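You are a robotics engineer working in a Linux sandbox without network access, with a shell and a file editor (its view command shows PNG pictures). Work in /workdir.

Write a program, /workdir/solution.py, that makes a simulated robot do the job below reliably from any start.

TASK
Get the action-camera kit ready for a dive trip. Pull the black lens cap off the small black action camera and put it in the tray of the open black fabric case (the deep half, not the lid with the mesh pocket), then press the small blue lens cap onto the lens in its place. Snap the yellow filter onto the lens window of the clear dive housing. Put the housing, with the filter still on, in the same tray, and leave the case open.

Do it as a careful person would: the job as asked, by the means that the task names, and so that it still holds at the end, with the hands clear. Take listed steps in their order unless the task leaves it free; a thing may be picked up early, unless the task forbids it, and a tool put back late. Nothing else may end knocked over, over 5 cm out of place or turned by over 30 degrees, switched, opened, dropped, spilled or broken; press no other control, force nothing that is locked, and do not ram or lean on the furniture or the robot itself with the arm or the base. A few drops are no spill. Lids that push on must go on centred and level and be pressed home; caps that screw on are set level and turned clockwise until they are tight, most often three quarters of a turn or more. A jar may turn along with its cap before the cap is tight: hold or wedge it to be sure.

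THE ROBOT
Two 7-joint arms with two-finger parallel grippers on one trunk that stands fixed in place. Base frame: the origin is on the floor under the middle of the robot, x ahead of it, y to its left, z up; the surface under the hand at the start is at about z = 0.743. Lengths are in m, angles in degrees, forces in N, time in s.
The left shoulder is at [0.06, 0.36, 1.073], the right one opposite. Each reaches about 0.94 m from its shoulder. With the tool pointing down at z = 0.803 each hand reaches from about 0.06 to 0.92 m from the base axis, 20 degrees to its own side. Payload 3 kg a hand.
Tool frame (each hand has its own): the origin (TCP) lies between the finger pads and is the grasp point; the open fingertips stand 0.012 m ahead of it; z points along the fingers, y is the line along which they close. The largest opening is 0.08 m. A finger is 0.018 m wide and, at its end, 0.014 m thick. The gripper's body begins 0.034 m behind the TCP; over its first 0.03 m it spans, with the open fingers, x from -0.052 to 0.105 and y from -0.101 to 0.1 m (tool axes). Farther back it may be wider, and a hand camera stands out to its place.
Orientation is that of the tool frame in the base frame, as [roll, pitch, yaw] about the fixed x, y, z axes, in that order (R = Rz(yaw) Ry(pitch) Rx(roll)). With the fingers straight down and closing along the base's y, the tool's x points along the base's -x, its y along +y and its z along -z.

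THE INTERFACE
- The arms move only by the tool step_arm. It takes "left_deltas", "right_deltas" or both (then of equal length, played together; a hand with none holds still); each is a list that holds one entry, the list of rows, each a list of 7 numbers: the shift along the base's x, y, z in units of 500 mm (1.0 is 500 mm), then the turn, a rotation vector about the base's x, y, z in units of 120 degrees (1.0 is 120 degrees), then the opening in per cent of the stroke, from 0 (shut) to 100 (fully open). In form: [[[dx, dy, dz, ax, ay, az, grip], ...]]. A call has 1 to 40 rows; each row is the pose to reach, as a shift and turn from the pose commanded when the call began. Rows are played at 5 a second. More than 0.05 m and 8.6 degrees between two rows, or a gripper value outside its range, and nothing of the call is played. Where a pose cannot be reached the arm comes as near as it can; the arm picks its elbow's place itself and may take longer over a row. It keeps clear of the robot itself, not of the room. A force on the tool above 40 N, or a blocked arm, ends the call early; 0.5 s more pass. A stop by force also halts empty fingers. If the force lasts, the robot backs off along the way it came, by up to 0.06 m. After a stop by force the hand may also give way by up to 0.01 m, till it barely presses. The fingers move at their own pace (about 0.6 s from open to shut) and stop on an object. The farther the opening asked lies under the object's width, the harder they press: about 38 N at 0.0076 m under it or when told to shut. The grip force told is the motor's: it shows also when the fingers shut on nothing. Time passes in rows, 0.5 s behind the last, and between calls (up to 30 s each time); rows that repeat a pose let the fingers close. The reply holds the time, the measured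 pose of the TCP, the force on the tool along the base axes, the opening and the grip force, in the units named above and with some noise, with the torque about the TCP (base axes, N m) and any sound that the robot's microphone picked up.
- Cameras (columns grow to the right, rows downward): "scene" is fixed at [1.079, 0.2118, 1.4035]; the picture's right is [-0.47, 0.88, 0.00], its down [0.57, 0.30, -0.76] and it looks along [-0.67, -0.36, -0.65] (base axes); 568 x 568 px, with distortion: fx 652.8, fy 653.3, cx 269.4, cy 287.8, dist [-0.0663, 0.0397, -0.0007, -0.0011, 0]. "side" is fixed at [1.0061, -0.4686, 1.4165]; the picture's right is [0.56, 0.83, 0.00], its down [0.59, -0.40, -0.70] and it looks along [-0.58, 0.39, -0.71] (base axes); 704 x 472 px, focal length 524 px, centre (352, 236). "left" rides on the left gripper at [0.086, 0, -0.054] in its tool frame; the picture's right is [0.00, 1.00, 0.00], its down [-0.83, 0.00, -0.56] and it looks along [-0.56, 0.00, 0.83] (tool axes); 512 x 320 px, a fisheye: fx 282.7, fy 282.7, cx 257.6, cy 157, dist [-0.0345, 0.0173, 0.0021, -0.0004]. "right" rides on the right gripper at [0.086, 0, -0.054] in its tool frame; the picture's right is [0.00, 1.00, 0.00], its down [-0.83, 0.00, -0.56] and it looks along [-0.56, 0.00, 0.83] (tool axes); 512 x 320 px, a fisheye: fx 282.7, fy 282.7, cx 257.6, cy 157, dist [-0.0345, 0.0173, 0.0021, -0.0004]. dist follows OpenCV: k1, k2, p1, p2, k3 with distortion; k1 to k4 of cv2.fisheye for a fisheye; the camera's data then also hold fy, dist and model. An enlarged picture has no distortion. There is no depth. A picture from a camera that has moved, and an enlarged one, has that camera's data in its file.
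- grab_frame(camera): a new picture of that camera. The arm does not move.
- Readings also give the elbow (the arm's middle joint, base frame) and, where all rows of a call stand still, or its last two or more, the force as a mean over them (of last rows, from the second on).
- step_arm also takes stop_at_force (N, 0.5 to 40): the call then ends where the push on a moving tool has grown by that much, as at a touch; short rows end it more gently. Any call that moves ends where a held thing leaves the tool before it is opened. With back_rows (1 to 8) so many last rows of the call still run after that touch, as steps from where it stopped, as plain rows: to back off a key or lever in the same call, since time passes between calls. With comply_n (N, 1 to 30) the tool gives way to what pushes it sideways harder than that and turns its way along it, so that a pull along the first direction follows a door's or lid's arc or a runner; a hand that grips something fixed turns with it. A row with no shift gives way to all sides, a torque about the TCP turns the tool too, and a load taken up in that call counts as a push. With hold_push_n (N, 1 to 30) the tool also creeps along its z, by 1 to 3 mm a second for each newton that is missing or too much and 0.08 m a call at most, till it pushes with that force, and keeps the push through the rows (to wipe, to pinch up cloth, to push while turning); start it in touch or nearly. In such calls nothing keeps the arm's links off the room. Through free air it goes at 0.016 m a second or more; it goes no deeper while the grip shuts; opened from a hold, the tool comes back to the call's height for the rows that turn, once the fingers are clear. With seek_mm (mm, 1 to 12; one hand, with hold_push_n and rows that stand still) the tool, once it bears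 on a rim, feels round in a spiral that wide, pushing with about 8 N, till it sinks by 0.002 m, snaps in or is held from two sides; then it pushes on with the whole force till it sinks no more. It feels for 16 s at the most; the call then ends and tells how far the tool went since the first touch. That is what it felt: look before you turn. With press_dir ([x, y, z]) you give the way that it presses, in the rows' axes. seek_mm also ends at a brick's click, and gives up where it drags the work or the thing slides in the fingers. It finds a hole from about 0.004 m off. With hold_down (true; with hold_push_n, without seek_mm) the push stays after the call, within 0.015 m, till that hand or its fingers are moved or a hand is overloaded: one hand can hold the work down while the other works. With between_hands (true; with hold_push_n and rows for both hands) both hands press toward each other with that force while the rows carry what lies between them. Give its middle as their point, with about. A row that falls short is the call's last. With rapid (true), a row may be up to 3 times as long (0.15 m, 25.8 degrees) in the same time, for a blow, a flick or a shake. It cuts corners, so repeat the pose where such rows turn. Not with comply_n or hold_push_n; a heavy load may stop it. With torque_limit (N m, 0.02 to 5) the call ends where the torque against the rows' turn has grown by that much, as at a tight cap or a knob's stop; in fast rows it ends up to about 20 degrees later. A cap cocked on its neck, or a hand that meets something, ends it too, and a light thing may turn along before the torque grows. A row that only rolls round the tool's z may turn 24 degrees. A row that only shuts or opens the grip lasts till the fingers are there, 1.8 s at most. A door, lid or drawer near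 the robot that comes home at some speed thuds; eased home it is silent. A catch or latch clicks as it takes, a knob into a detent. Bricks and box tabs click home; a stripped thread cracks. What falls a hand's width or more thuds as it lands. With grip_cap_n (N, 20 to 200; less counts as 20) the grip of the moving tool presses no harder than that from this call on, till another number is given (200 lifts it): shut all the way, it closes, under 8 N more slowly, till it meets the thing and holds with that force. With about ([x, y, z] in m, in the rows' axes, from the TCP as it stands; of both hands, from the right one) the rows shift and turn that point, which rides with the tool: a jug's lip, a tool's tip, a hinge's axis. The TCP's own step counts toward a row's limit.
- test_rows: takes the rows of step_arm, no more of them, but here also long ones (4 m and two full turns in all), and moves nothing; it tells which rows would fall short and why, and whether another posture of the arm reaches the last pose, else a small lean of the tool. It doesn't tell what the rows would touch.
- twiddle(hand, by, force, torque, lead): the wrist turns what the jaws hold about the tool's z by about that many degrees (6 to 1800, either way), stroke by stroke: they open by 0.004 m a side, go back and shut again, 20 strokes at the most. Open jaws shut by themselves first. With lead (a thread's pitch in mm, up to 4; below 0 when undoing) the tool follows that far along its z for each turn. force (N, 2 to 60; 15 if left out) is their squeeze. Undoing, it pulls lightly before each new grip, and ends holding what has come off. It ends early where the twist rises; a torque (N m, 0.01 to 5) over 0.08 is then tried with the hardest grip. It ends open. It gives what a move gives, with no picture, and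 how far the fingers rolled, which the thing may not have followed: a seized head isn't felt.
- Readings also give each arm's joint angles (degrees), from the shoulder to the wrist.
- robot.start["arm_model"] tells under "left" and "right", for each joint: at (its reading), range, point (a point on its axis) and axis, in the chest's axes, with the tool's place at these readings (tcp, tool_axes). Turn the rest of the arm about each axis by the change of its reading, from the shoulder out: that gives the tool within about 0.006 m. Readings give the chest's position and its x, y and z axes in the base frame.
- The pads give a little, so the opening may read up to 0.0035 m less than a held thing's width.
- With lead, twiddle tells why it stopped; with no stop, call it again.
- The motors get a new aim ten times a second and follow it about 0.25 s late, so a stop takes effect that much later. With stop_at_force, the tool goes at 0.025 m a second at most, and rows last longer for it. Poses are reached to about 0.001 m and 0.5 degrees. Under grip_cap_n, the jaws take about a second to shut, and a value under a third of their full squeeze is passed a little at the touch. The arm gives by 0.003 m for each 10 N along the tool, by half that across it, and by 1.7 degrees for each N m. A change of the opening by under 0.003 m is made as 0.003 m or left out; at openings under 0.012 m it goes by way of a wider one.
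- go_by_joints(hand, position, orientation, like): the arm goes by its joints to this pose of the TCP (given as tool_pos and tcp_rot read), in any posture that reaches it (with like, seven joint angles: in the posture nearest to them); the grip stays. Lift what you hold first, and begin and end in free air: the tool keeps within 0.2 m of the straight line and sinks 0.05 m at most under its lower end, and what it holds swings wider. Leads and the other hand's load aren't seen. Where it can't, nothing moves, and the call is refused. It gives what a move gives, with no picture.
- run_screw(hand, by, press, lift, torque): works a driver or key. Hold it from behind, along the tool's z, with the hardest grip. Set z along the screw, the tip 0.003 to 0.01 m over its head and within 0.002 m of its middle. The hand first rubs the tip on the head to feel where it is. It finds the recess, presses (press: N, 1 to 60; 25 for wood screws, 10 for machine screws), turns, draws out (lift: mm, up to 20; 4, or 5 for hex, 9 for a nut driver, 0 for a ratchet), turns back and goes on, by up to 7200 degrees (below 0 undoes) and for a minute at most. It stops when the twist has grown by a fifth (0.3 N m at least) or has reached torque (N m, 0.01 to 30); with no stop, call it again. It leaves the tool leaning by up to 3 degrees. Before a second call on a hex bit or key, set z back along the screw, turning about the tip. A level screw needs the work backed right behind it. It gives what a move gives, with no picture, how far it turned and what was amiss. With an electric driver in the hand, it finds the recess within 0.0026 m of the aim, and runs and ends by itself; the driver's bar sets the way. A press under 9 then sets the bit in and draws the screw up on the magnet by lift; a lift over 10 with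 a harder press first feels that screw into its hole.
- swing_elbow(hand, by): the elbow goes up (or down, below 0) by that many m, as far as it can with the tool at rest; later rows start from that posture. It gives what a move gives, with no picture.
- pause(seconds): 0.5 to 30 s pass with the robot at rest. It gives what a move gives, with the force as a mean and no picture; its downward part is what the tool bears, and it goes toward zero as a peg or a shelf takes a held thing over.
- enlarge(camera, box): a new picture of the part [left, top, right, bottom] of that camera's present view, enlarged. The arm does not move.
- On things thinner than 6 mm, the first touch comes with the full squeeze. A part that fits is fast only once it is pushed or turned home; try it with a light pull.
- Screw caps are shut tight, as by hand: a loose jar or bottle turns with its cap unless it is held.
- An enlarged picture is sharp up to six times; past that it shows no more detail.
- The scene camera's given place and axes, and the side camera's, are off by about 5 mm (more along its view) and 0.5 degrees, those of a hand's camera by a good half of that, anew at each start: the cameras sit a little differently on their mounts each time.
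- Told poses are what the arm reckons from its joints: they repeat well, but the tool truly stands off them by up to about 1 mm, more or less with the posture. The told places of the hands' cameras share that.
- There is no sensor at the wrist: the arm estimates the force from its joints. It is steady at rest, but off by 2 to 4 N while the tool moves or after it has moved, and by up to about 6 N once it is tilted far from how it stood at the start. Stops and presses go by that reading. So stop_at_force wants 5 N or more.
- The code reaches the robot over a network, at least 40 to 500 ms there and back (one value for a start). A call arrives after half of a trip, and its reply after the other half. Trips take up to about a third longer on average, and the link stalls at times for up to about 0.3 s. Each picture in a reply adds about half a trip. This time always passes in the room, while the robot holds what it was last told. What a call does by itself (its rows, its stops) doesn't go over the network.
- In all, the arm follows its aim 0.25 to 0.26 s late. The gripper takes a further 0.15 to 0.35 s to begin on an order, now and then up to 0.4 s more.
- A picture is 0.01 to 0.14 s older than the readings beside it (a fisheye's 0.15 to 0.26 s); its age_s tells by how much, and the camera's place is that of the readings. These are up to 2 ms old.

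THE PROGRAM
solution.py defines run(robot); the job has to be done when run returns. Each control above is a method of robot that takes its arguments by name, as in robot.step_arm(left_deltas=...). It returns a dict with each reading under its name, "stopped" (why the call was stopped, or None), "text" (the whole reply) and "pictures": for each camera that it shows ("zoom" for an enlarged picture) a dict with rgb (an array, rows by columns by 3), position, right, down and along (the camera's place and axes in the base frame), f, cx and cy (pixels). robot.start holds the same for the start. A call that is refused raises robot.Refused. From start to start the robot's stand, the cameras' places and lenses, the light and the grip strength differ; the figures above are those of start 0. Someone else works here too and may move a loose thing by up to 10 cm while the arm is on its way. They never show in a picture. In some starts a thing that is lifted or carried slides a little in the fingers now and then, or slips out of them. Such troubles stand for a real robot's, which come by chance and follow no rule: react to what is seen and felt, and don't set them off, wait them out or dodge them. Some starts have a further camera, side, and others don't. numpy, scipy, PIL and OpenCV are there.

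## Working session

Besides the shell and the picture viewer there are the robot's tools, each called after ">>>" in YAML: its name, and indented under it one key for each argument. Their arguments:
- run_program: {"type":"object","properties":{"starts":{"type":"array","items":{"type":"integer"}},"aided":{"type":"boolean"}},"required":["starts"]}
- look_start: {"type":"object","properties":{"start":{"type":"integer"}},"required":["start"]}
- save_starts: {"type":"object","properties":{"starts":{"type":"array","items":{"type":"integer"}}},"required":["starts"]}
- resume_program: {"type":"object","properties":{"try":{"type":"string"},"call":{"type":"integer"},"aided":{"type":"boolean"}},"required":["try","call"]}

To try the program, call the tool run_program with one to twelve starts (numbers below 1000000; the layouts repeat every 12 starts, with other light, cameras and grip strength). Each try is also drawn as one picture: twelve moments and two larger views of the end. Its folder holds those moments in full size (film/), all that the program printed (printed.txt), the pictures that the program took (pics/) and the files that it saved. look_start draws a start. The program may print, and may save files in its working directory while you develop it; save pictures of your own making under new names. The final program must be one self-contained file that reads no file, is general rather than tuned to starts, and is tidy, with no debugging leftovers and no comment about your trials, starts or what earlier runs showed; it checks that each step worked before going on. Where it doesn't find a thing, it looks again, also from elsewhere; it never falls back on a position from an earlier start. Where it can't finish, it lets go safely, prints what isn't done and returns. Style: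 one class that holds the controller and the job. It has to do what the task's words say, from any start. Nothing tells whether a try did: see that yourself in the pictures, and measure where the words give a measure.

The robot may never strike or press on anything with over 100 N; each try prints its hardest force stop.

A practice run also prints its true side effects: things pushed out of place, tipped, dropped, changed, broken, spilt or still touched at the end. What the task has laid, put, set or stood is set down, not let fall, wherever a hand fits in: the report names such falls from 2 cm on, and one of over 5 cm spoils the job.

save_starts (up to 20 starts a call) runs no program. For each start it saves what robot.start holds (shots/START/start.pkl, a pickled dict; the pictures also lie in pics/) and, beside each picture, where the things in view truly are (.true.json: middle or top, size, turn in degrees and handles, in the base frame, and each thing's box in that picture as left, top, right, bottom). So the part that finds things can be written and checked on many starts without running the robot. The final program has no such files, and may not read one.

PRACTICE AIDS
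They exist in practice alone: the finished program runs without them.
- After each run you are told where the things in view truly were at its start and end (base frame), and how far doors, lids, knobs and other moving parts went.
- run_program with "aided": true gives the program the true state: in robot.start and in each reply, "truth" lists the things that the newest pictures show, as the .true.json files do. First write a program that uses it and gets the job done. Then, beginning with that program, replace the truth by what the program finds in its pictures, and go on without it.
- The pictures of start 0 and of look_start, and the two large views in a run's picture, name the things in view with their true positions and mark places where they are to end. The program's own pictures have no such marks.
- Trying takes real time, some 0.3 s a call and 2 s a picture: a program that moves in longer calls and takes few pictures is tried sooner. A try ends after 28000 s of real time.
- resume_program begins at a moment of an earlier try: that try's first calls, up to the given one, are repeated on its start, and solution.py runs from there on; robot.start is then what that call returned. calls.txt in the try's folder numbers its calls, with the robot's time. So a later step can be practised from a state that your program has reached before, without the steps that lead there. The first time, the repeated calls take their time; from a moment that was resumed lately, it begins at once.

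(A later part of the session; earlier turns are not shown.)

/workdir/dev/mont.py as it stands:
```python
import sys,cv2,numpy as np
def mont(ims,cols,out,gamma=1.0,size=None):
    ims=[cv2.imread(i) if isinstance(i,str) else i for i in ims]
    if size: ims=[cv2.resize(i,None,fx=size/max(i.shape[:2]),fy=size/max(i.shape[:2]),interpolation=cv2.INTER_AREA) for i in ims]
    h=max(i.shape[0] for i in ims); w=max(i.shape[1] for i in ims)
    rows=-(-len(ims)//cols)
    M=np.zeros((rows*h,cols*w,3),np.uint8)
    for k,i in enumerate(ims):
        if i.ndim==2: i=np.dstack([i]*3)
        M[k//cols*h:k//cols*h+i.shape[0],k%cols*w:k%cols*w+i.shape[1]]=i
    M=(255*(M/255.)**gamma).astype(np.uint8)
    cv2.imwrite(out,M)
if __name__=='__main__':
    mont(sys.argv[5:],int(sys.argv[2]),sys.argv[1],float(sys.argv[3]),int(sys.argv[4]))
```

```bash
cd /workdir && cat dev/job.py; cat dev/debug.py; cat dev/build.sh; cat dev/lg.sh; cat dev/vw.py; cat dev/x2.py
```

```text
class DiveKit:
    """The controller of the two arms, and the job."""

    def __init__(self, robot):
        self.robot = robot
        self.readings = robot.start
        self.heard = ''
        self.opening = {hand: self.width(hand) for hand in HANDS}
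        self.told_mount = {hand: inverse(self.tool(hand)) @ camera_pose(robot.start['pictures'][hand])
                           for hand in HANDS}
        self.mount = dict(self.told_mount)
        self.table = 743.0
        self.at = {}
        self.held = None

    # ------------------------------------------------------------ moving

    def tool(self, hand):
        pose = shift(*np.asarray(self.readings[f'{hand}_tool_pos']) / MM)
        pose[:3, :3] = Rotation.from_euler('xyz', self.readings[f'{hand}_tcp_rot'], degrees=True).as_matrix()
        return pose

    def width(self, hand):
        return self.readings[f'{hand}_grip_width'] / MM

    def force(self, hand):
        return np.asarray(self.readings[f'{hand}_force'], float)

    def play(self, hand, steps, **options):
        """Play shifts and turns (mm, degrees) from the present aim; tell whether they were stopped."""
        grip = float(np.clip(self.opening[hand] / 0.8, 0, 100))
        rows = [(np.asarray(step) / [500, 500, 500, 120, 120, 120]).tolist() + [grip] for step in steps]
        self.readings = self.robot.step_arm(**{f'{hand}_deltas': [rows]}, **options)
        self.heard += ' '.join(line for line in self.readings['text'].splitlines() if 'heard' in line)
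        return bool(self.readings['stopped'])

    def jaws(self, hand, opening):
        self.opening[hand] = opening
        self.play(hand, np.zeros((3, 6)))

    def nudge(self, hand, offset, pace=10.0, **options):
        """Shift a hand by so many mm, at pace mm a row; tell whether it was stopped."""
        count = int(np.clip(np.ceil(np.linalg.norm(offset) / pace), 1, 38))
        shares = np.minimum(np.arange(1, count + 3) / count, 1)
        return self.play(hand, shares[:, None] * np.r_[offset, 0, 0, 0], **options)

    def glide(self, hand, goal, pace=None, **options):
        """Move a hand straight to a pose, its heading never passing 180 degrees; tell whether it was stopped."""
        start = self.tool(hand)
        offset = goal[:3, 3] - start[:3, 3]
        spin = heading(goal) - heading(start)
        rest = untwist(inverse(turn('z', spin) @ start) @ goal) * [0, 0, 0, 1, 1, 1]
        pace = pace or (25 if self.held else 45)
        count = int(np.clip(np.ceil(max(np.linalg.norm(offset) / pace, (abs(spin) + np.linalg.norm(rest)) / 7.5)), 1, 39))
        steps = []
        for share in np.minimum(np.arange(1, count + 2) / count, 1):
            turned = turn('z', share * spin) @ start @ twist(share * rest) @ inverse(start)
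            steps.append(np.r_[share * offset, untwist(turned)[3:]])
        return self.play(hand, steps, **options)

    def move(self, hand, goal, pace=None):
        """Move a hand through free air to a pose."""
        for _ in range(4):
            if np.abs(untwist(inverse(goal) @ self.tool(hand))).max() < 2.5:
                return
            if self.glide(hand, goal, pace):
                raise RuntimeError(f'the {hand} hand was stopped: {self.readings["stopped"]}')
        raise RuntimeError(f'the {hand} hand does not get to where it is needed')

    def settle(self, hand, goal, within):
        """Correct a hand's pose till it is within so many mm of the goal sideways, or as near as it gets."""
        self.move(hand, goal, 5)
        for attempt in range(16):
            tool = self.tool(hand)
            offset, turned = goal[:3, 3] - tool[:3, 3], untwist(goal @ inverse(tool))[3:]
            turned *= np.abs(turned) > 0.4
            if np.linalg.norm(offset * [1, 1, 0.3]) < within * (1 + attempt / 12) and not turned.any():
                return
            if self.play(hand, [np.r_[0.8 * offset, turned]] * 2):
                raise RuntimeError(f'the {hand} hand was stopped: {self.readings["stopped"]}')

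    def travel(self, hand, goal, floor=90.0):
        """Go to a pose by a way that stays at least floor mm above the table."""
        def lifted(pose):
            return shift(z=max(self.table + floor - pose[2, 3], 0)) @ pose
        if gap(self.tool(hand), goal) > 5 or abs(heading(self.tool(hand)) - heading(goal)) > 5:
            self.move(hand, lifted(self.tool(hand)))
            self.move(hand, lifted(goal))
        self.move(hand, goal)

    def park(self, hand):
        self.travel(hand, shift(400, 500 * SIDE[hand], self.table + 230) @ DOWN)

    def make_way(self, hand):
        self.park(HANDS[1 - HANDS.index(hand)])

    # ------------------------------------------------------------ seeing

    def enlarge(self, hand, box):
        return self.robot.enlarge(camera=hand, box=[int(edge) for edge in box])['pictures']['zoom']

    def calibrate(self, hand):
        """Find how a hand's camera sits on its mount from the look of the fingers, shut and open."""
        self.jaws(hand, 0)
        pictures = [self.enlarge(hand, (166, 200, 346, 320))]
        self.jaws(hand, 80)
        pictures += [self.enlarge(hand, (45, 205, 165, 320)), self.enlarge(hand, (347, 205, 467, 320))]
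        told = self.told_mount[hand]
        views = [make_view(picture, told) for picture in pictures]
        fingers = model(finger_edges(79.9).parts + finger_edges(-2.06).parts)
        tries = [fit(fingers, views, shift(*told[:3, :3] @ offset), (9, 9, 9, 0.01, 0.01, 0.01), (6, 4, 3, 2, 1))
                 for offset in np.vstack([np.zeros(3), np.diag([4, 4, 9]), -np.diag([4, 4, 9])])]
        pose = max(tries, key=lambda pose: agreement(fingers, views, pose))
        pose = fit(fingers, views, pose, (3, 3, 3, 1, 1, 1), (1, 0.5, 0.3, 0.3))
        if agreement(fingers, views, pose) < 0.6:
            return False
        self.mount[hand] = inverse(pose) @ told
        return True

    def photograph(self, hand, point, radius):
        """A view from a hand's camera of what lies within radius mm of a point, less the fingers."""
        lens = self.robot.start['pictures'][hand]
        size = np.array(lens['rgb'].shape[1::-1])
        ray = apply(inverse(self.tool(hand) @ self.mount[hand]), point)
        aside = np.hypot(*ray[:2]) + 1e-9
        half = np.clip(lens['f'] * np.arctan(radius / np.linalg.norm(ray)), 45, size.min() / 2)
        middle = np.array([lens['cx'], lens['cy']]) + lens['f'] * np.arctan2(aside, ray[2]) * ray[:2] / aside
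        middle = np.clip(middle, half, size - half)
        picture = self.enlarge(hand, np.r_[middle - half, middle + half])
        tool = camera_pose(picture) @ inverse(self.told_mount[hand])
        view = make_view(picture, tool @ self.mount[hand])
        view.tool = tool
        for piece in finger_bodies(self.width(hand)):
            blot(view.clear, view, apply(tool, piece))
        return view

    def look(self, hand, point, radius, distance, yaw=0.0):
        """Take a hand's camera to about that distance from a point, and photograph the point."""
        goal = shift(*point) @ turn('z', yaw) @ shift(85 - 0.5 * distance, 0, 0.87 * distance - 55) @ DOWN
        inward = np.array([60, 360 * SIDE[hand], goal[2, 3]]) - goal[:3, 3]
        while overreach(hand, goal) > 0:
            goal = shift(*inward / 200) @ goal
        self.travel(hand, goal)
        return self.photograph(hand, point, radius)

    def overview(self, spot):
        """A wide view of the table round a spot, by the nearer hand."""
        hand = 'left' if spot[1] > 0 else 'right'
        self.make_way(hand)
        return self.look(hand, (*spot, self.table), 150, 310)

    def survey(self):
        """Calibrate the hands' cameras, look over the table and note where everything is."""
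        for hand in HANDS:
            for spot in ((560, 300), (620, 220), (520, 380)):
                self.travel(hand, shift(spot[0], spot[1] * SIDE[hand], self.table + 200) @ DOWN)
                if self.calibrate(hand):
                    break
        views = [self.overview(spot) for spot in SURVEY_SPOTS]
        heights = []
        for name, thing in THINGS.items():
            pose = None if name == 'black cap' else detect(thing, views, self.table, 9 if heights else 28)
            if pose is not None:
                self.at[name] = pose
                heights.append(pose[2, 3] - thing.rest[2, 3])
                self.table = float(np.median(heights))

    def search(self, name):
        """Look over the whole table for a thing, beginning where it was last seen."""
        last = self.at[name][:2, 3] if name in self.at else np.mean(SURVEY_SPOTS, axis=0)
        for spot in sorted(SEARCH_SPOTS, key=lambda spot: np.linalg.norm(spot - last)):
            pose = detect(THINGS[name], [self.overview(spot)], self.table, 10)
            if pose is not None:
                return pose
        raise RuntimeError(f'the {name} is not to be seen')

    def locate(self, hand, name):
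        """Measure a thing's pose from two sides, searching for it if it has gone; give the two views."""
        thing = THINGS[name]
        radius = max(np.linalg.norm(part.points[:, :2], axis=1).max() for part in thing.parts)
        for yaw in (0, 20, -20):
            if name in self.at:
                self.make_way(hand)
                wide = self.look(hand, self.at[name][:3, 3], radius + 30, 140 + radius, yaw - 40 * SIDE[hand])
                pose = detect(thing, [wide], self.table, 9)
                if pose is not None:
                    views = [wide, self.look(hand, pose[:3, 3], radius + 8, 110 + radius, yaw)]
                    self.at[name] = pose = fit(thing, views, pose, (3, 3, 3, 1, 1, 3), (2, 1.2, 0.8, 0.6))
                    if min(agreement(thing, [view], pose, 0.6) for view in views) > thing.sure:
                        return views
            self.at[name] = self.search(name)
        raise RuntimeError(f'the {name} is not seen clearly')

    # ------------------------------------------------------------ handling

    def clearance(self, tool, opening, ignored):
        """The room (mm) between a hand at that pose and the things that aren't ignored."""
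        points = apply(tool, hand_points(opening))
        return min([room(points, pose, THINGS[name].box) for name, pose in self.at.items() if name not in ignored],
                   default=np.inf)

    def plan(self, name, goals, hands=HANDS, ignored=()):
        """Choose the hand, the grasp and the one of the goals that are best for carrying a thing."""
        options = []
        for hand, goal, spin, tilt in product(hands, goals, (0, 90, 180, 270), range(0, 21, 4)):
            grasp = pinch(spin, tilt, 1.0)
            width = 2 * THINGS[name].box[1, 0 if spin % 180 else 1]
            ends = [self.at[name] @ grasp, goal @ grasp]
            if all(overreach(hand, end) < 0 and -110 < SIDE[hand] * heading(end) < 70 for end in ends):
                tight = max(6 - min(self.clearance(end, width + 12, (name, *ignored)) for end in ends), 0)
                cost = (tilt + 10 * tight + 0.1 * sum(abs(heading(end)) for end in ends) + 0.1 * (spin % 180)
                        + 0.02 * max(overreach(hand, end) for end in ends))
                options.append(SimpleNamespace(name=name, hand=hand, grasp=grasp, width=width, goal=goal, cost=cost))
        if not options:
            raise RuntimeError(f'no arm reaches far enough to carry the {name}')
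        return min(options, key=lambda option: option.cost)

    def take(self, plan):
        """Grip a thing as planned."""
        hand, thing, pose = plan.hand, THINGS[plan.name], self.at[plan.name]
        goal = pose @ plan.grasp
        self.opening[hand] = plan.width + 12
        self.travel(hand, shift(z=45) @ goal)
        if self.glide(hand, shift(z=2) @ goal, 5, stop_at_force=9):
            raise RuntimeError(f'something is in the way to the {plan.name}')
        self.settle(hand, goal, 0.5)
        view = self.photograph(hand, pose[:3, 3], 40)
        self.at[plan.name] = seen = fit(thing, [view], pose, (2, 2, 0.5, 0.3, 0.3, 2))
        if agreement(thing, [view], seen) < 0.8 * thing.sure:
            raise RuntimeError(f'the {plan.name} is not between the fingers')
        self.jaws(hand, plan.width - SOFT_SQUEEZE if 'cap' in plan.name else 0)
        self.held = SimpleNamespace(name=plan.name, hand=hand, pose=inverse(view.tool) @ seen, width=plan.width)
        if self.width(hand) < plan.width - 10:
            raise RuntimeError(f'the fingers missed the {plan.name}')

    def release(self, up=(0, 0, 30)):
        """Open the hand just enough to free what it holds, and draw it back."""
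        held, self.held = self.held, None
        self.at[held.name] = self.tool(held.hand) @ held.pose
        self.jaws(held.hand, held.width + 4)
        self.nudge(held.hand, up)

    def set_down(self, goal, floor):
        """Carry the held thing to a pose, lower it till it rests, and let go."""
        hand = self.held.hand
        tool = goal @ inverse(self.held.pose)
        above = shift(z=self.table + floor - tool[2, 3]) @ tool
        self.travel(hand, above, floor)
        self.settle(hand, above, 0.6)
        if not self.glide(hand, shift(z=3) @ tool, 4, stop_at_force=7):
            self.nudge(hand, (0, 0, -9), 1, stop_at_force=5)
        if self.tool(hand)[2, 3] > tool[2, 3] + 7:
            raise RuntimeError(f'something lies where the {self.held.name} is to go')
        self.nudge(hand, (0, 0, 2))
        self.release()

    def free_spot(self):
        """A pose on the bare table, among the things and in reach of both arms, for the held thing."""
        held = self.held
        others = {name: pose for name, pose in self.at.items() if name != held.name}
        hull = cv2.convexHull(np.float32([pose[:2, 3] for pose in self.at.values()]))
        here = self.tool(held.hand) @ held.pose
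        options = []
        for x, y, spin in product(range(-200, 201, 20), range(-300, 301, 20), range(-120, 121, 30)):
            spot = shift(here[0, 3] + x, here[1, 3] + y, self.table) @ turn('z', heading(here) + spin)
            tool = spot @ inverse(held.pose)
            if overreach(held.hand, tool) < 0 and -110 < SIDE[held.hand] * heading(tool) < 40:
                outside = max(-cv2.pointPolygonTest(hull, spot[:2, 3].tolist(), True), 0)
                crowded = max(50 - min(room([spot[:3, 3]], pose, THINGS[name].box) for name, pose in others.items()), 0)
                tight = max(8 - self.clearance(tool, held.width + 4, (held.name,)), 0)
                far = max(0, *(overreach(hand, spot @ DOWN) for hand in HANDS))
                options.append((outside + 2 * crowded + 10 * tight + far + 0.1 * np.hypot(x, y), spot))
        return min(options, key=lambda option: option[0])[1]

    def press(self, hand, top, opening):
        """Press with the fingertips on a level of a thing till it clicks; tell whether it did."""
        self.opening[hand] = opening
        self.travel(hand, top @ shift(z=-20))
        self.settle(hand, top @ shift(z=-2), 0.5)
        self.heard, idle = '', self.force(hand)
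        for _ in range(16):
            self.nudge(hand, 2 * top[:3, 2], 1)
            if 'click' in self.heard or (idle - self.force(hand)) @ top[:3, 2] > 34:
                break
        self.nudge(hand, -50 * top[:3, 2])
        return 'click' in self.heard

    # ------------------------------------------------------------ the job

    def pull_cap(self):
        """Pull the black cap off with the left hand while the right holds the camera down."""
        views = self.locate('right', 'camera')
        if agreement(LENS_GLASS, views, self.at['camera'], 0.6) > 0.7:
            return
        cap = self.at['camera'] @ SEATS['camera']
        up = cap[:3, 2]
        hold = cap @ shift(-2, -31) @ turn('z', 90) @ turn('y', -38) @ DOWN @ shift(-7, 47, -11)
        self.opening['right'] = 80
        self.travel('right', shift(*25 * up) @ hold)
        self.glide('right', shift(*4 * up) @ hold, 5, stop_at_force=8)
        self.nudge('right', -14 * up, 1.5, stop_at_force=6)
        self.play('right', np.zeros((6, 6)), hold_push_n=24, hold_down=True, press_dir=(-up).tolist())
        grasp = shift(y=2) @ pinch(-90, 18, 0)
        self.opening['left'] = 45
        self.travel('left', cap @ shift(0, 60, 50) @ grasp)
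        self.move('left', cap @ shift(0, 8, 20) @ grasp)
        view = self.photograph('left', self.at['camera'][:3, 3], 45)
        self.at['camera'] = fit(THINGS['camera'], [view], self.at['camera'], (3, 3, 0.7, 0.2, 0.2, 3))
        cap = self.at['camera'] @ SEATS['camera']
        self.settle('left', cap @ shift(z=3) @ grasp, 0.6)
        self.nudge('left', -6 * up, 2)
        self.jaws('left', 0)
        self.held = SimpleNamespace(name='black cap', hand='left', pose=inverse(grasp), width=33)
        self.heard = ''
        for _ in range(16):
            self.nudge('left', 1.5 * up, 1)
            if 'pop' in self.heard or (self.tool('left') @ self.held.pose - cap)[:3, 3] @ up > 6:
                break
        self.nudge('left', cap[:3, :3] @ (0, 1, 7))
        self.nudge('left', cap[:3, :3] @ (0, 25, 10))
        self.nudge('right', cap[:3, :3] @ (0, 0, 25))
        self.nudge('right', cap[:3, :3] @ (0, -40, 30), 25)
        self.park('right')
        self.set_down(self.free_spot(), 60)

    def stow_cap(self):
        self.locate('right', 'case')
        self.locate('right', 'black cap')
        spot = self.at['case'] @ inverse(THINGS['case'].rest) @ CAP_IN_TRAY
        spot = shift(*spot[:2, 3], self.table + TRAY_FLOOR) @ turn('z', heading(spot))
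        plan = self.plan('black cap', [spot @ turn('z', spin) for spin in (0, 90, 180, 270)], ('right',), ('case',))
        self.take(plan)
        self.set_down(plan.goal, 60)

    def mate(self, hand, name, base):
        self.locate(hand, base)
        self.locate(hand, name)
        seats = [SEATS[base] @ turn('z', spin) for spin in (0, 180)]
        plan = self.plan(name, [self.at[base] @ seat for seat in seats], (hand,), (base,))
        seat = inverse(self.at[base]) @ plan.goal
        self.take(plan)
        held = self.held
        part = THINGS[name]
        if name == 'blue cap':
            part = blue_cap((16.23, self.width(hand) / 2 + 0.5))
        for back, rise in ((25, 22), (12, 34), (0, 10)):
            tool = self.at[base] @ seat @ shift(z=rise) @ inverse(held.pose) @ shift(x=-back)
            self.travel(hand, tool, 60)
            view = self.photograph(hand, apply(self.at[base] @ seat, (0, 0, 10)), 50)
            seen = fit(part, [view], view.tool @ held.pose, (3, 1, 2, 1, 5, 1))
            held.pose = inverse(view.tool) @ seen
            blot(view.clear, view, apply(seen, block((0, 0), part.box[1, :2], 8, 0, part.box[1, 2])), 4)
            if back:
                self.at[base] = fit(THINGS[base], [view], self.at[base], (2, 2, 0.7, 0.2, 0.2, 2))
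        tool = self.at[base] @ seat @ inverse(held.pose)
        up = self.at[base][:3, 2]
        self.settle(hand, shift(*9 * up) @ tool, 0.22)
        self.heard = ''
        for _ in range(9 if name == 'blue cap' else 14):
            self.nudge(hand, -up)
            if 'click' in self.heard:
                break
        self.photograph(hand, apply(self.at[base] @ seat, (0, 0, 10)), 50)
        if name == 'filter':
            self.nudge(hand, 3 * up)
        self.release((0, 0, 50))
        self.photograph(hand, apply(self.at[base] @ seat, (0, 0, 10)), 50)
        top = self.at[base] @ SEATS[base] @ pinch(0, 0, part.box[1, 2] + 4)
        self.press(hand, top, 0 if name == 'blue cap' else 36)
        self.photograph(hand, apply(self.at[base] @ seat, (0, 0, 10)), 50)
        self.at[name] = self.at[base] @ seat

    def stow_housing(self):
        self.locate('right', 'case')
        spot = self.at['case'] @ HOUSING_IN_TRAY
        spot = shift(*spot[:2, 3], self.table + TRAY_FLOOR) @ turn('z', heading(spot)) @ THINGS['housing'].rest
        plan = self.plan('filter', [spot @ inverse(self.at['housing']) @ self.at['filter']], HANDS, ('housing', 'case', 'black cap'))
        self.make_way(plan.hand)
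        self.take(plan)
        self.set_down(plan.goal, 92)
        self.locate('right', 'case')

    def run(self):
        self.survey()
        self.pull_cap()
        self.stow_cap()
        self.mate('right', 'blue cap', 'camera')
        self.mate('left', 'filter', 'housing')
        self.stow_housing()
        for hand in HANDS:
            self.park(hand)


def run(robot):
    DiveKit(robot).run()


# ---- debug wrapper
import pickle, traceback, time
np.set_printoptions(suppress=True, precision=2, linewidth=200)
_depth = [0]; _n = [0]; _calls = [0]; _quiet = [0]
def log(*a):
    with open('log.txt', 'a') as f: print('  ' * _depth[0] + ' '.join(str(x) for x in a), file=f)
def _p(T):
    if T is None: return 'None'
    return '(%.2f %.2f %.2f | h%.2f t%.2f,%.2f)' % (*T[:3, 3], heading(T), *np.degrees(np.arcsin(T[2, :2].clip(-1, 1))))
def _s(x):
    if isinstance(x, np.ndarray) and x.shape == (4, 4): return _p(x)
    if isinstance(x, SimpleNamespace): return 'ns(' + ','.join(f'{k}={_s(v)}' for k, v in vars(x).items() if k in ('name', 'hand', 'grasp', 'goal', 'cost', 'id')) + ')'
    if isinstance(x, (list, tuple)): return '[' + ','.join(_s(v) for v in x[:6]) + ']'
    if callable(x): return getattr(x, '__name__', 'fn')
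    return str(x)[:70]
def _name(m):
    return next((k for k, v in list(THINGS.items()) + list(globals().items()) if v is m), 'model')
def _wrap(name):
    fn = getattr(DiveKit, name)
    def w(self, *a, **k):
        log('>', name, *[_s(x) for x in a]); _depth[0] += 1
        try: r = fn(self, *a, **k)
        except Exception as e:
            log('!!', type(e).__name__, e); raise
        finally: _depth[0] -= 1
        if r is not None: log('<', name, _s(r))
        if name == 'survey': log('table', self.table, {k: _p(v) for k, v in self.at.items()})
        if name == 'calibrate': log('mount', untwist(inverse(CAMERA_MOUNT) @ self.mount[a[0]]))
        return r
    w.__name__ = name
    setattr(DiveKit, name, w)
for _k, _v in list(vars(DiveKit).items()):
    if callable(_v) and _k not in ('__init__', 'tool', 'width', 'force', 'play', 'jaws', 'nudge', 'glide', 'move', 'travel', 'park', 'make_way', 'enlarge', 'photograph', 'look', 'overview', 'clearance', 'run', 'crowding', 'in_tray', 'on_base'): _wrap(_k)
_play = DiveKit.play
def play(self, hand, steps, **o):
    r = _play(self, hand, steps, **o); _calls[0] += 1; R = self.readings
    extra = [l for l in R['text'].split('\n') if l.strip() and not l.startswith(('t:', 'left_', 'right_', 'chest', 'left joints', 'right joints'))]
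    log(f'#{_calls[0]} t{R["t"]:.0f}', hand[0], np.asarray(steps[-1]).round(1), *(o.keys()), '->', _p(self.tool(hand)), 'F', R[hand + '_force'], 'w%.1f/%.0f' % (self.width(hand), self.opening[hand]), 'g', R[hand + '_finger_force'], R['stopped'] or '', *[e[:160] for e in extra if 'mean' not in e])
    return r
DiveKit.play = play
_enl = DiveKit.enlarge
def enl(self, *a):
    _calls[0] += 1; return _enl(self, *a)
DiveKit.enlarge = enl
_photo = DiveKit.photograph
def photo(self, hand, *a, **k):
    v = _photo(self, hand, *a, **k); v.id = _n[0]; _n[0] += 1
    pickle.dump(dict(png=cv2.imencode('.png', _raw[0]['rgb'])[1], f=v.f, cx=v.centre[0], cy=v.centre[1], pose=v.pose, tool=v.tool, width=self.width(hand), at=dict(self.at), table=self.table, hand=hand, held=self.held), open(f'v{v.id:03d}.pkl', 'wb'))
    log(f'#{_calls[0]} view', v.id, hand)
    return v
DiveKit.photograph = photo
_raw = [None]; _mv = make_view
def make_view(picture, pose):
    _raw[0] = picture; return _mv(picture, pose)
_fit, _detect = fit, detect
def fit(m, views, guess, *a, **k):
    p = _fit(m, views, guess, *a, **k)
    if not _quiet[0] and hasattr(views[0], 'id'): log('fit', _name(m), [v.id for v in views], _p(p), 'd', untwist(inverse(guess) @ p), 'agree', [round(agreement(m, [v], p), 2) for v in views])
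    return p
def detect(m, views, *a, **k):
    _quiet[0] += 1; t = time.process_time(); p = _detect(m, views, *a, **k); _quiet[0] -= 1
    log('detect', _name(m), [v.id for v in views], _p(p), '' if p is None else [round(agreement(m, [v], p), 2) for v in views], '%.1fs' % (time.process_time() - t))
    return p
def run(robot):
    try: DiveKit(robot).run()
    except Exception:
        log(traceback.format_exc()); print(traceback.format_exc()[-400:])
cd /workdir; if [ "$1" = final ]; then cat dev/lib.py dev/job.py > solution.py; else cat dev/lib.py dev/job.py dev/debug.py $1 > solution.py; fi; python3 -c "import solution"
# usage: lg.sh run_dir_prefix from_pattern [lines]
sed -n "/$2/,\$p" /workdir/runs/$1*/log.txt | head -${3:-400} | sed -E 's/^ +//; s/ +/ /g; s/-?0\. /0 /g; s/-?0\.\]/0]/g; s/([0-9]\.[0-9])0/\1/g; s/stopped in row ([0-9]+) \([a-z ]*\): the force on the tool changed.*/STOP\1/; s/stop_at_force/G/; s/, / /g' | cut -c1-${4:-170}
import sys,pickle,glob; sys.path.insert(0,'/workdir/dev')
from lib import *
from mont import mont
np.set_printoptions(suppress=True,precision=2,linewidth=170)
def load(run,i):
    d=pickle.load(open(glob.glob(f'/workdir/runs/{run}/v{int(i):03d}.pkl')[0],'rb'))
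    d['rgb']=cv2.imdecode(d['png'],1); v=make_view(d,d['pose']); v.tool=d['tool']; v.d=d; v.id=int(i)
    for piece in finger_bodies(d['width']): blot(v.clear,v,apply(v.tool,piece))
    return v
def pic(v,gamma=.6): return (255*(v.d['rgb'][...,::-1]/255.)**gamma).astype(np.uint8).copy()
def draw(v,m,pose,im=None,reach=.6):
    im=pic(v) if im is None else im
    for e in all_edges(m,[v],pose,reach):
        for u,f in zip(project(v,apply(pose,e.points)),e.found): cv2.circle(im,tuple((u*8).round().astype(int)),7,(0,255,0) if f else (0,0,255),-1,cv2.LINE_AA,3)
    return im
if __name__=='__main__':
    # vw.py cols size run id id ... [run id ...]
    ims=[]
    for a in sys.argv[3:]:
        if '_' in a: run=a; continue
        im=pic(load(run,a)); cv2.putText(im,run+' '+a,(5,20),0,.6,(0,255,255),2); ims.append(im)
    mont(ims,int(sys.argv[1]),'/workdir/dev/out/a.png',1,int(sys.argv[2]))
def run(robot):
    robot.start["pictures"]={h:robot.grab_frame(camera=h)["pictures"][h] for h in HANDS}
    s=DiveKit(robot); s.opening={'left':45,'right':80}
    s.mount={'left':CAMERA_MOUNT@twist([1.65,-1.54,-4,.05,0,.12]),'right':CAMERA_MOUNT@twist([2.84,1.39,-.93,-.04,-.4,-.31])}
    cap=shift(614.84,-220.12,770.35)@turn('z',-4.74)@turn('y',-4.4)@SEATS['camera']; up=cap[:3,2]
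    def see():
        v=s.photograph('left',apply(s.tool('left'),(0,0,10)),32)
        s.pose=inverse(v.tool)@_fit(THINGS['black cap'],[v],v.tool@s.pose,(1,3,3,6,2,2))
        log('   inhand',untwist(pinch(-90,18,0)@s.pose),agreement(THINGS['black cap'],[v],v.tool@s.pose))
    s.pose=inverse(pinch(-90,18,0))
    s.nudge('left',-3*up)
    s.play('right', np.zeros((5, 6)), hold_push_n=26, hold_down=True, press_dir=(-up).tolist())
    see()
    s.jaws('left',0); see()
    for _ in range(16):
        s.nudge('left', 2 * up, 1)
        if 'pop' in s.heard: break
    see()
    s.nudge('left', cap[:3, :3] @ (0, 1, 7)); s.nudge('left', cap[:3, :3] @ (0, 25, 10)); see()
    for i in range(3):
        s.readings=robot.pause(seconds=10); log(s.width('left')); see()
    s.glide('left',shift(590,-118,802)@turn('z',25)@turn('y',-18)@DOWN,25); see()
```

```bash
cd /workdir && ls runs; sh dev/lg.sh 013 "pull_cap" 90 190
```

```text
002_start0
003_start0
004_start0
005_start0
006_start0
007_start0
007_start1
007_start3
008_start0
009_start0
010_start0
011_start0
012_start0
013_start0
> pull_cap
> locate right camera
#27 t63 r [ 99.7 8.1 -88. -0.1 0.1 40.1] -> (610.1 -222.3 869.3 | h40.1 t0.1,-0.1) F [-1.5 1.8 -1.1] w79.9/80 g 0.1 
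#28 view 6 right
detect camera [6] (613.47 -220.88 769.67 | h-4.56 t4.66,0.14) [0.9] 0.7s
#29 t66 r [ 15.4 1.4 -27.7 0.1 -0.1 -40.1] -> (624.7 -220.4 841.9 | h-0.2 t-0.1,0.1) F [-1.2 0.6 1.1] w79.9/80 g 0.0 
#30 view 7 right
fit camera [6 7] (613.1 -221.02 770.75 | h-4.49 t4.47,-0.24) d [-0.26 -0.16 1.1 -0.38 0.18 0.11] agree [0.95 0.97]
< locate [ns(id=6),ns(id=7)]
#31 t70 r [-71.5 -12.7 -9.7 24.5 -33.7 83.8] -> (554.0 -233.6 832.2 | h85.6 t-37.7,-4.9) F [-1.4 1.2 -0.4] w79.9/80 g 0.2 
#32 t71 r [ -0.8 0.5 -27.9 -0.1 0.4 -0.1] -> (552.6 -233.3 804.0 | h85.68 t-37.3,-4.21) F [-1.1 1.0 -1.9] w79.9/80 g 0.1 
#33 t73 r [ 2.2 0 -20.6 0.3 -0.3 -0.1] G -> (555.0 -233.0 783.0 | h85.75 t-37.6,-4.59) F [-1.3 1.5 -1.8] w79.9/80 g 0.0 
#34 t75 r [ 1.1 -0.1 -14. 0 0 0 ] G -> (555.2 -233.1 779.6 | h85.63 t-37.6,-4.75) F [0.0 1.5 -0.4] w79.9/80 g 0.0 STOP6
#35 t77 r [0 0 0 0 0 0] hold_push_n hold_down press_dir -> (558.1 -234.2 777.8 | h85.44 t-37.5,-6.81) F [1.1 2.1 22.1] w79.9/80 g 0.1 
#36 t81 l [ 207.7 -643.2 -139.7 -11.4 -17.5 -94.3] -> (606.8 -143.8 833.8 | h-94.48 t-18.3,4.27) F [-1.7 -1.7 0.0] w44.8/45 g 0.0 
#37 t83 l [ -1.3 -51.9 -29.6 0.1 -0.2 0 ] -> (606.8 -195.4 803.7 | h-94.41 t-18.1,4.85) F [-0.7 -1.5 -0.3] w44.8/45 g 0.1 
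#38 view 8 left
fit camera [8] (613.19 -221.18 770.8 | h-4.76 t4.48,-0.22) d [ 0.1 -0.15 0.04 0 0 -0.28] agree [0.12]
> settle left (606.31 -203.94 787.33 | h-94.75 t-18.17,4.48) 0.6
#39 t85 l [ -0.5 -8.5 -16.4 0 0.4 -0.3] -> (607.6 -203.6 790.2 | h-94.46 t-18.3,4.65) F [0.0 -1.6 4.8] w45.1/45 g 1.1 
#40 t86 l [-1.3 -0.3 -2.9 0.2 0.2 -0.3] -> (607.9 -203.9 789.7 | h-94.69 t-18.3,4.84) F [1.6 -1.1 8.7] w45.4/45 g 1.4 
#41 t87 l [-1.3 0 -1.9 0 0 0 ] -> (607.9 -203.7 789.6 | h-94.64 t-18.2,5.03) F [2.4 -0.4 10.1] w45.5/45 g 2.3 
#42 t88 l [-1.3 -0.2 -1.8 0 0.6 0 ] -> (607.8 -203.6 789.5 | h-94.91 t-18.1,4.85) F [4.4 -1.3 12.2] w45.6/45 g 2.9 
#43 t89 l [-1.2 -0.3 -1.7 0 0 0 ] -> (607.7 -203.6 789.4 | h-94.82 t-18.1,5.13) F [4.9 -0.1 15.3] w45.8/45 g 3.7 
#44 t90 l [-1.1 -0.3 -1.7 0 0.7 0 ] -> (607.7 -203.8 789.5 | h-94.52 t-18.4,4.74) F [5.1 1.0 17.2] w45.9/45 g 4.7 
#45 t91 l [-1.1 -0.1 -1.7 0 0 0 ] -> (607.2 -203.8 789.4 | h-94.59 t-18.3,4.84) F [7.5 1.1 19.6] w46.2/45 g 4.5 
#46 t92 l [-0.7 -0.1 -1.7 0 0 0 ] -> (607.2 -203.8 789.3 | h-94.53 t-18.3,5.03) F [7.4 2.4 22.0] w46.2/45 g 5.4 
#47 t93 l [-0.7 -0.1 -1.6 0 0.5 0 ] -> (607.3 -203.8 789.3 | h-94.49 t-18.4,4.84) F [7.5 3.9 24.1] w46.1/45 g 4.4 
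#48 t94 l [-0.8 -0.1 -1.6 0 0 0 ] -> (607.1 -203.8 789.2 | h-94.48 t-18.5,5.12) F [9.2 2.7 26.5] w46.3/45 g 5.1 
#49 t95 l [-0.6 -0.1 -1.5 0.4 0.6 0 ] -> (607.3 -203.9 789.4 | h-94.37 t-18.1,4.37) F [8.6 4.3 27.7] w46.3/45 g 5.5 
#50 t96 l [-0.8 0 -1.7 0 0 0 ] -> (607.3 -204.0 789.3 | h-94.31 t-18.1,4.56) F [7.3 5.5 30.6] w46.2/45 g 5.5 
#51 t97 l [-0.8 0 -1.6 0 0 -0.4] -> (607.1 -203.8 789.1 | h-94.81 t-18.1,4.85) F [8.5 3.0 33.4] w46.5/45 g 6.0 
#52 t99 l [ 0.5 -0.1 -6. 0 0 0 ] -> (609.0 -204.5 789.6 | h-94.65 t-17.9,5.71) F [-1.5 -1.3 5.1] w44.7/45 g 0.1 stopped in row 4 (left hand): the force on the tool passed its limit at 44 N (
#53 t100 l [0 0 0 0 0 0] -> (608.4 -204.5 790.4 | h-94.56 t-18.0,5.04) F [-0.3 -1.9 6.3] w0.0/0 g 29.4 stops so far: 1 the hardest at 44 N
#54 t102 l [-0.1 0 1.5 0 0 0 ] -> (608.4 -204.5 790.4 | h-94.59 t-18.0,4.94) F [-0.3 -0.8 5.0] w0.0/0 g 29.4 stops so far: 1 the hardest at 44 N
#55 t104 l [-0.1 0 1.5 0 0 0 ] -> (607.6 -205.2 791.7 | h-94.49 t-18.0,4.94) F [0.6 -1.5 0.5] w0.0/0 g 29.5 stops so far: 1 the hardest at 44 N
#56 t105 l [-0.5 1.1 7. 0 0 0 ] -> (607.1 -203.0 798.4 | h-94.49 t-18.0,4.94) F [-0.2 -1.3 0.5] w0.0/0 g 29.3 stops so far: 1 the hardest at 44 N
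#57 t107 l [ 1.3 25. 9.9 0 0 0 ] -> (607.7 -178.2 808.2 | h-94.49 t-18.0,4.94) F [-1.2 -3.8 -0.2] w0.0/0 g 29.4 stops so far: 1 the hardest at 44 N
#58 t108 r [-1.9 0.3 24.9 0 0 0 ] -> (556.7 -235.1 800.4 | h85.22 t-37.5,-6.97) F [0.1 1.0 -1.1] w79.9/80 g 0.1 stops so far: 1 the hardest at 44 N
#59 t110 r [ -5.6 -39.6 30.1 0 0 0 ] -> (550.9 -274.2 830.8 | h85.22 t-37.5,-6.97) F [-0.1 2.1 -0.7] w79.9/80 g 0.2 stops so far: 1 the hardest at 44 N
#60 t114 r [-150.9 -225.8 141.4 -22.7 35.6 -84. ] -> (399.4 -500.3 972.2 | h-0.1 t0.1,0.1) F [-0.1 0.4 -1.6] w79.9/80 g 0.0 stops so far: 1 the hardest at 44 N
> free_spot
< free_spot (569.03 -119.56 742.22 | h115.5 t0.0,0.0)
> set_down (569.03 -119.56 742.22 | h115.5 t0.0,0.0) 60
#61 t119 l [-39.9 58.2 -6. -4.9 3.5 119.9] -> (568.3 -120.3 802.5 | h25.33 t-17.9,0.1) F [-1.2 -1.8 2.3] w0.0/0 g 29.5 stops so far: 1 the hardest at 44 N
> settle left (567.99 -120.05 802.22 | h25.5 t-18.0,0.0) 0.6
#62 t122 l [ -0.3 0.2 -43.1 0 -0.1 0.2] G -> (568.0 -119.7 759.3 | h25.23 t-17.9,0.1) F [-2.5 -1.7 0.0] w0.0/0 g 29.6 stops so far: 1 the hardest at 44 N
#63 t124 l [ 0 0 -9. 0 0 0] G -> (567.8 -120.0 757.3 | h25.23 t-17.9,0.1) F [-2.7 -0.4 1.8] w0.0/0 g 28.9 STOP5
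#64 t125 l [0 0 2. 0 0 0] -> (568.1 -120.0 759.3 | h25.23 t-17.9,0.1) F [-2.5 -1.6 -0.1] w0.0/0 g 29.3 stops so far: 1 the hardest at 44 N
> release
#65 t126 l [0 0 0 0 0 0] -> (568.5 -119.9 759.4 | h25.23 t-18.2,0.09) F [-0.5 -0.5 -1.4] w37.0/37 g 0.0 stops so far: 1 the hardest at 44 N
#66 t128 l [ 0 0 30 0 0 0] -> (568.0 -120.1 788.9 | h25.23 t-18.2,0.09) F [-0.6 -0.3 0.5] w37.0/37 g 0.0 stops so far: 1 the hardest at 44 N
> stow_cap
> locate right case
#67 t129 l [ 0 0 43.3 0 0 0 ] -> (567.6 -120.0 832.9 | h25.2 t-18.2,-0.0) F [-0.9 -1.7 0.6] w37.0/37 g 0.0 stops so far: 1 the hardest at 44 N
#68 t133 l [-167.6 620 139.3 -4. 17.9 -25. ] -> (400.2 500.1 971.6 | h0.3 t0.0,0.1) F [-1.0 -1.8 -0.2] w37.0/37 g 0.1 stops so far: 1 the hardest at 44 N
#69 t136 r [321.2 340.3 -47. -0.1 -0.1 40 ] -> (721.0 -159.5 924.5 | h39.7 t0.2,0.2) F [0.9 0.5 0.6] w79.9/80 g 0.1 stops so far: 1 the hardest at 44 N
#70 view 9 right
detect case [9] (744.51 -142.51 780.64 | h8.45 t-0.4,0.12) [0.68] 2.8s
#71 t142 r [ 9.5 17. -26.5 -0.1 -0.3 -39.7] -> (730.8 -142.4 899.0 | h0.1 t-0.1,-0.1) F [-1.0 -0.7 -1.0] w79.9/80 g 0.2 stops so far: 1 the hardest at 44 N
#72 view 10 right
fit case [9 10] (744.57 -142.5 779.61 | h8.78 t-0.18,0.92) d [ 0.07 0 -1.03 0.8 -0.22 0.34] agree [0.58 0.33]
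< locate [ns(id=9),ns(id=10)]
> locate right black cap
#73 t144 r [-158.1 25.9 -66.8 0.1 0.1 39.9] -> (572.1 -116.9 831.9 | h40.2 t0.1,-0.1) F [-0.2 0.2 -1.0] w79.9/80 g 0.1 stops so far: 1 the hardest at 44 N
#74 view 11 right
detect black cap [11] (591.11 -40.7 743.54 | h80.38 t-0.01,0.02) [0.7] 0.2s
#75 t146 r [ 38.7 76.2 0.3 0.1 -0.1 -40.2] -> (610.8 -41.0 832.0 | h-0.1 t-0.1,0.0) F [-1.8 0.8 0.6] w79.9/80 g 0.0 stops so far: 1 the hardest at 44 N
#76 t147 r [ 0 0.3 -29.8 0 0.1 0.1] -> (610.7 -40.6 801.9 | h0.0 t-0.1,0.0) F [-0.2 1.6 -0.9] w79.9/80 g 0.1 stops so far: 1 the hardest at 44 N
#77 view 12 right
fit black cap [11 12] (591.12 -40.86 743.83 | h80.47 t0.04,-0.08) d [-0.16 -0.04 0.29 -0.1 -0.05 0.09] agree [0.7 0.39]
< locate [ns(id=11),ns(id=12)]
> plan black cap [(718.84 -173.21 747.22 | h8.78 t0.0,0.0),(718.84 -173.21 747.22 | h98.78 t0.0,0.0),(718.84 -173.21 747.22 | h-171.22 t0.0,0.0),(718.84 -173.21 747.22 | h-81.22 t0.0,0.0)] [
< plan ns(name=black cap,hand=right,grasp=(-0.0 0.0 13.0 | h-0.0 t-0.0,0.0),goal=(718.84 -173.21 747.22 | h8.78 t0.0,0.0),cost=158.26458145603104)
> take ns(name=black cap,hand=right,grasp=(-0.0 0.0 13.0 | h-0.0 t-0.0,0.0),goal=(718.84 -173.21 747.22 | h8.78 t0.0,0.0),cost=158.26458145603104)
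#78 t149 r [ 0 0 30.3 0 0 0 ] -> (611.1 -40.5 832.5 | h-0.1 t-0.1,0.0) F [1.6 1.5 -1.5] w48.0/48 g 0.0 stops so far: 1 the hardest at 44 N
#79 t152 r [-20 -0.4 -0.3 -0.1 0 80.6] -> (591.0 -40.8 832.4 | h80.8 t-0.0,-0.0) F [0.2 1.5 -1.7] w48.0/48 g 0.0 stops so far: 1 the hardest at 44 N
#80 t153 r [ 0.1 -0.1 -30.6 0 -0.1 -0.3] -> (591.6 -41.5 801.6 | h80.2 t0.0,0.0) F [0.2 0.0 -0.6] w48.0/48 g 0.0 stops so far: 1 the hardest at 44 N
#81 t154 r [ -0.5 0.6 -42.8 0 -0.1 0.3] G -> (591.6 -41.1 795.5 | h80.2 t-0.0,-0.1) F [0.9 -0.7 0.5] w48.2/48 g 0.8 STOP3
!! RuntimeError something is in the way to the black cap
!! RuntimeError something is in the way to the black cap
Traceback (most recent call last):
File "solution.py" line 923 in run
try: DiveKit(robot).run()
~~~~~~~~~~~~~~~~~~^^
File "solution.py" line 847 in run
self.stow_cap()
~~~~~~~~~~~~~^^
File "solution.py" line 880 in w
try: r = fn(self *a **k)
```

View /workdir/start0/pics/000_side.png

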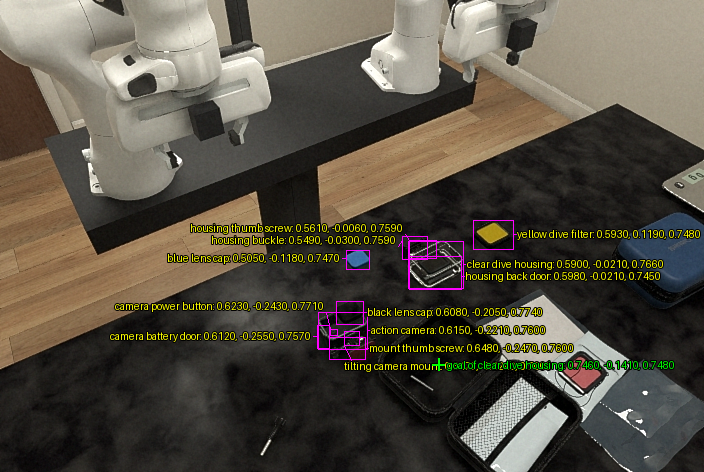

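```bash
cd /workdir && sh dev/lg.sh 010 "." 40 170; echo ------; sh dev/lg.sh 012 "." 40 170
```

```text
> survey
#1 t2 l [ 68.1 150.7 -83.8 0 0 0 ] -> (559.7 300.5 942.7 | h0.0 t-0.0,-0.1) F [-1.6 -1.3 -0.3] w79.9/80 g 0.1 
> calibrate left
#2 t4 l [0 0 0 0 0 0] -> (559.7 300.2 942.9 | h-0.1 t0.0,-0.0) F [-1.8 -1.5 -0.4] w0.0/0 g 29.7 
#4 t6 l [0 0 0 0 0 0] -> (559.7 300.2 942.9 | h-0.1 t0.0,-0.0) F [-1.7 -1.4 -0.4] w79.8/80 g 0.1 
< calibrate True
mount [ 1.65 -1.54 -3.99 0.05 0 0.12]
#7 t8 r [145.1 10.1 -64.8 0 -0.1 -0.1] -> (559.6 -300.1 942.8 | h0.1 t0.2,-0.1) F [0.2 1.9 0.4] w79.9/80 g 0.1 
> calibrate right
#8 t10 r [0 0 0 0 0 0] -> (559.8 -300.2 942.7 | h0.1 t0.1,0.0) F [0.0 1.9 1.0] w0.0/0 g 26.1 
#10 t13 r [0 0 0 0 0 0] -> (559.8 -300.2 942.7 | h0.1 t0.1,0.0) F [0.1 2.0 0.9] w79.9/80 g 0.1 
< calibrate True
mount [ 2.85 1.4 -0.93 -0.03 -0.4 -0.31]
#13 t16 r [-159.8 -199.8 30.3 0 -0.1 -0.1] -> (400.2 -499.4 972.9 | h0.1 t0.1,0.1) F [0.6 0.3 -0.5] w79.9/80 g 0.0 
#14 t17 l [-49.6 -40 15.1 0 0 0.1] -> (509.7 259.9 958.0 | h-0.1 t0.0,-0.0) F [0.3 -3.2 1.4] w79.8/80 g 0.1 
#15 view 0 left
#16 t19 l [ 0.3 -169.9 -0.3 0 0 0.1] -> (510.6 89.8 957.6 | h0.0 t0.0,-0.0) F [0.5 -3.2 -0.4] w79.8/80 g 0.2 
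#17 view 1 left
#18 t21 l [159.4 -29.8 0.1 0 0 0 ] -> (669.8 61.0 957.3 | h-0.1 t0.1,-0.0) F [0.4 -0.6 0.2] w79.8/80 g 0.1 
#19 view 2 left
#20 t24 l [-269.8 439. 15.7 0 -0.1 0.1] -> (400.0 499.1 973.4 | h0.3 t-0.1,0.0) F [-0.9 0.1 0.1] w79.8/80 g 0.0 
#21 t27 r [269.7 359.3 -15.2 -0.1 -0.1 -0.1] -> (670.0 -140.0 957.9 | h-0.0 t-0.1,-0.1) F [0.7 1.1 -1.7] w79.9/80 g 0.1 
#22 view 3 right
#23 t29 r [-160 70 -0.2 0.1 0.1 0 ] -> (509.9 -70.5 958.0 | h-0.1 t-0.2,-0.1) F [-1.2 -0.2 -0.9] w79.9/80 g 0.1 
#24 view 4 right
#25 t31 r [ 0.1 -159.5 -0.3 0.1 0.2 0.1] -> (509.7 -229.8 957.9 | h-0.0 t0.2,0.1) F [-1.6 0.6 -1.6] w79.9/80 g 0.0 
#26 view 5 right
detect filter [0 1 2 3 4 5] (593.97 119.18 742.02 | h178.22 t-0.44,-0.11) [0.4 1.0 0.94 0.0 0.08 0.0] 4.1s
detect housing [0 1 2 3 4 5] (606.63 -36.29 781.45 | h-1.55 t0.03,0.06) [0.0 0.26 0.17 0.47 0.77 0.04] 7.9s
detect camera [0 1 2 3 4 5] (613.77 -220.88 769.54 | h-4.83 t4.52,-0.36) [0.0 0.0 0.0 0.5 0.68 0.92] 6.5s
detect case [0 1 2 3 4 5] (743.39 -140.99 781.57 | h8.56 t-0.12,-0.14) [0.0 0.02 0.01 0.66 0.12 0.17] 10.5s
detect blue cap [0 1 2 3 4 5] (506.09 -120.52 739.72 | h-1.7 t-0.03,0.04) [0.0 0.0 0.0 0.0 1.0 0.06] 2.3s
table 742.4455421824559 {'filter': '(593.97 119.18 742.02 | h178.22 t-0.44,-0.11)' 'housing': '(606.63 -36.29 781.45 | h-1.55 t0.03,0.06)' 'camera': '(613.77 -220.88 769.
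> pull_cap
> locate right camera
#27 t63 r [101.8 7. -90.3 0 -0.2 40 ] -> (611.8 -223.5 866.4 | h40.1 t0.2,-0.0) F [0.2 1.7 -1.9] w79.9/80 g 0.1 
#28 view 6 right
detect camera [6] (613.5 -220.77 769.56 | h-4.53 t4.67,0.14) [0.89] 0.6s
#29 t66 r [ 13.8 2.7 -24.9 0.1 -0.2 -40.1] -> (625.9 -220.0 842.2 | h-0.2 t-0.1,0.0) F [-1.7 0.3 -0.9] w79.9/80 g 0.0 
#30 view 7 right
------
#1 t86 l [ 0.2 0 -3. 0 0 0 ] -> (608.2 -205.2 783.0 | h-94.62 t-18.3,4.46) F [-0.4 -3.9 2.4] w44.9/45 g 0.5 
#2 t88 r [0 0 0 0 0 0] hold_push_n hold_down press_dir -> (558.3 -235.2 777.7 | h85.51 t-37.1,-6.69) F [-4.2 -3.4 32.6] w79.9/80 g 0.1 
#3 view 0 left
inhand [ 1.58 1.54 1.68 -1.74 0.18 -0.34] 0.9
#4 t89 l [0 0 0 0 0 0] -> (609.9 -203.0 782.8 | h-94.33 t-18.2,4.46) F [1.1 2.9 4.6] w32.1/0 g 38.0 
#5 view 1 left
inhand [ 0.91 2.39 1.44 -2.9 1.51 -0.46] 0.916393442622951
#6 t91 l [-0.2 0 2. 0 0 0 ] -> (609.9 -203.1 782.9 | h-94.34 t-18.1,4.47) F [2.4 1.2 1.3] w32.1/0 g 38.5 
#7 t92 l [-0.2 0 2. 0 0 0 ] -> (609.8 -203.2 783.0 | h-94.28 t-18.0,4.37) F [3.7 -0.1 -1.8] w32.1/0 g 38.3 
#8 t94 l [-0.2 0 2. 0 0 0 ] -> (609.1 -203.2 785.6 | h-94.54 t-18.0,4.18) F [2.7 -0.2 -2.2] w32.1/0 g 37.4 heard: pop
#9 view 2 left
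inhand [ 0.7 3.4 1. -5.81 1.43 -0.87] 0.8524590163934426
#10 t95 l [-0.5 1. 7. 0 0 0 ] -> (606.8 -203.8 794.0 | h-94.76 t-18.1,4.09) F [-2.2 -1.7 0.9] w32.1/0 g 37.9 
#11 t97 l [ 1.3 25. 10 0 0 0 ] -> (607.9 -179.1 804.5 | h-94.73 t-18.1,4.18) F [-0.4 -2.0 -0.6] w32.1/0 g 37.7 
#12 view 3 left
inhand [ 0.75 4.09 1.34 -5.2 1.74 -0.96] 0.75
31.9
#13 view 4 left
inhand [ 0.76 4.54 1.53 -4.91 1.78 -0.97] 0.75
31.9
#14 view 5 left
inhand [ 0.73 4.79 1.62 -4.8 1.75 -0.91] 0.7666666666666667
31.9
#15 view 6 left
inhand [ 0.82 4.57 2.13 -2.37 1.66 -1.15] 0.6333333333333333
#16 t133 l [-17.9 61.1 -2.4 -4. 3. 119.7] -> (580.0 -143.0 801.8 | h-20.05 t-20.3,0.94) F [-2.5 -3.4 -0.9] w31.9/0 g 37.9 stopped in row 13 (left hand): the force on the 
#17 view 7 left
inhand [ 0.44 3.5 2.87 0.96 1.54 -1.34] 0.916393442622951
```

```bash
cd /workdir && python3 dev/vw.py 2 600 013_start0 6 7 9 10 && echo ok
```

```text
ok
```

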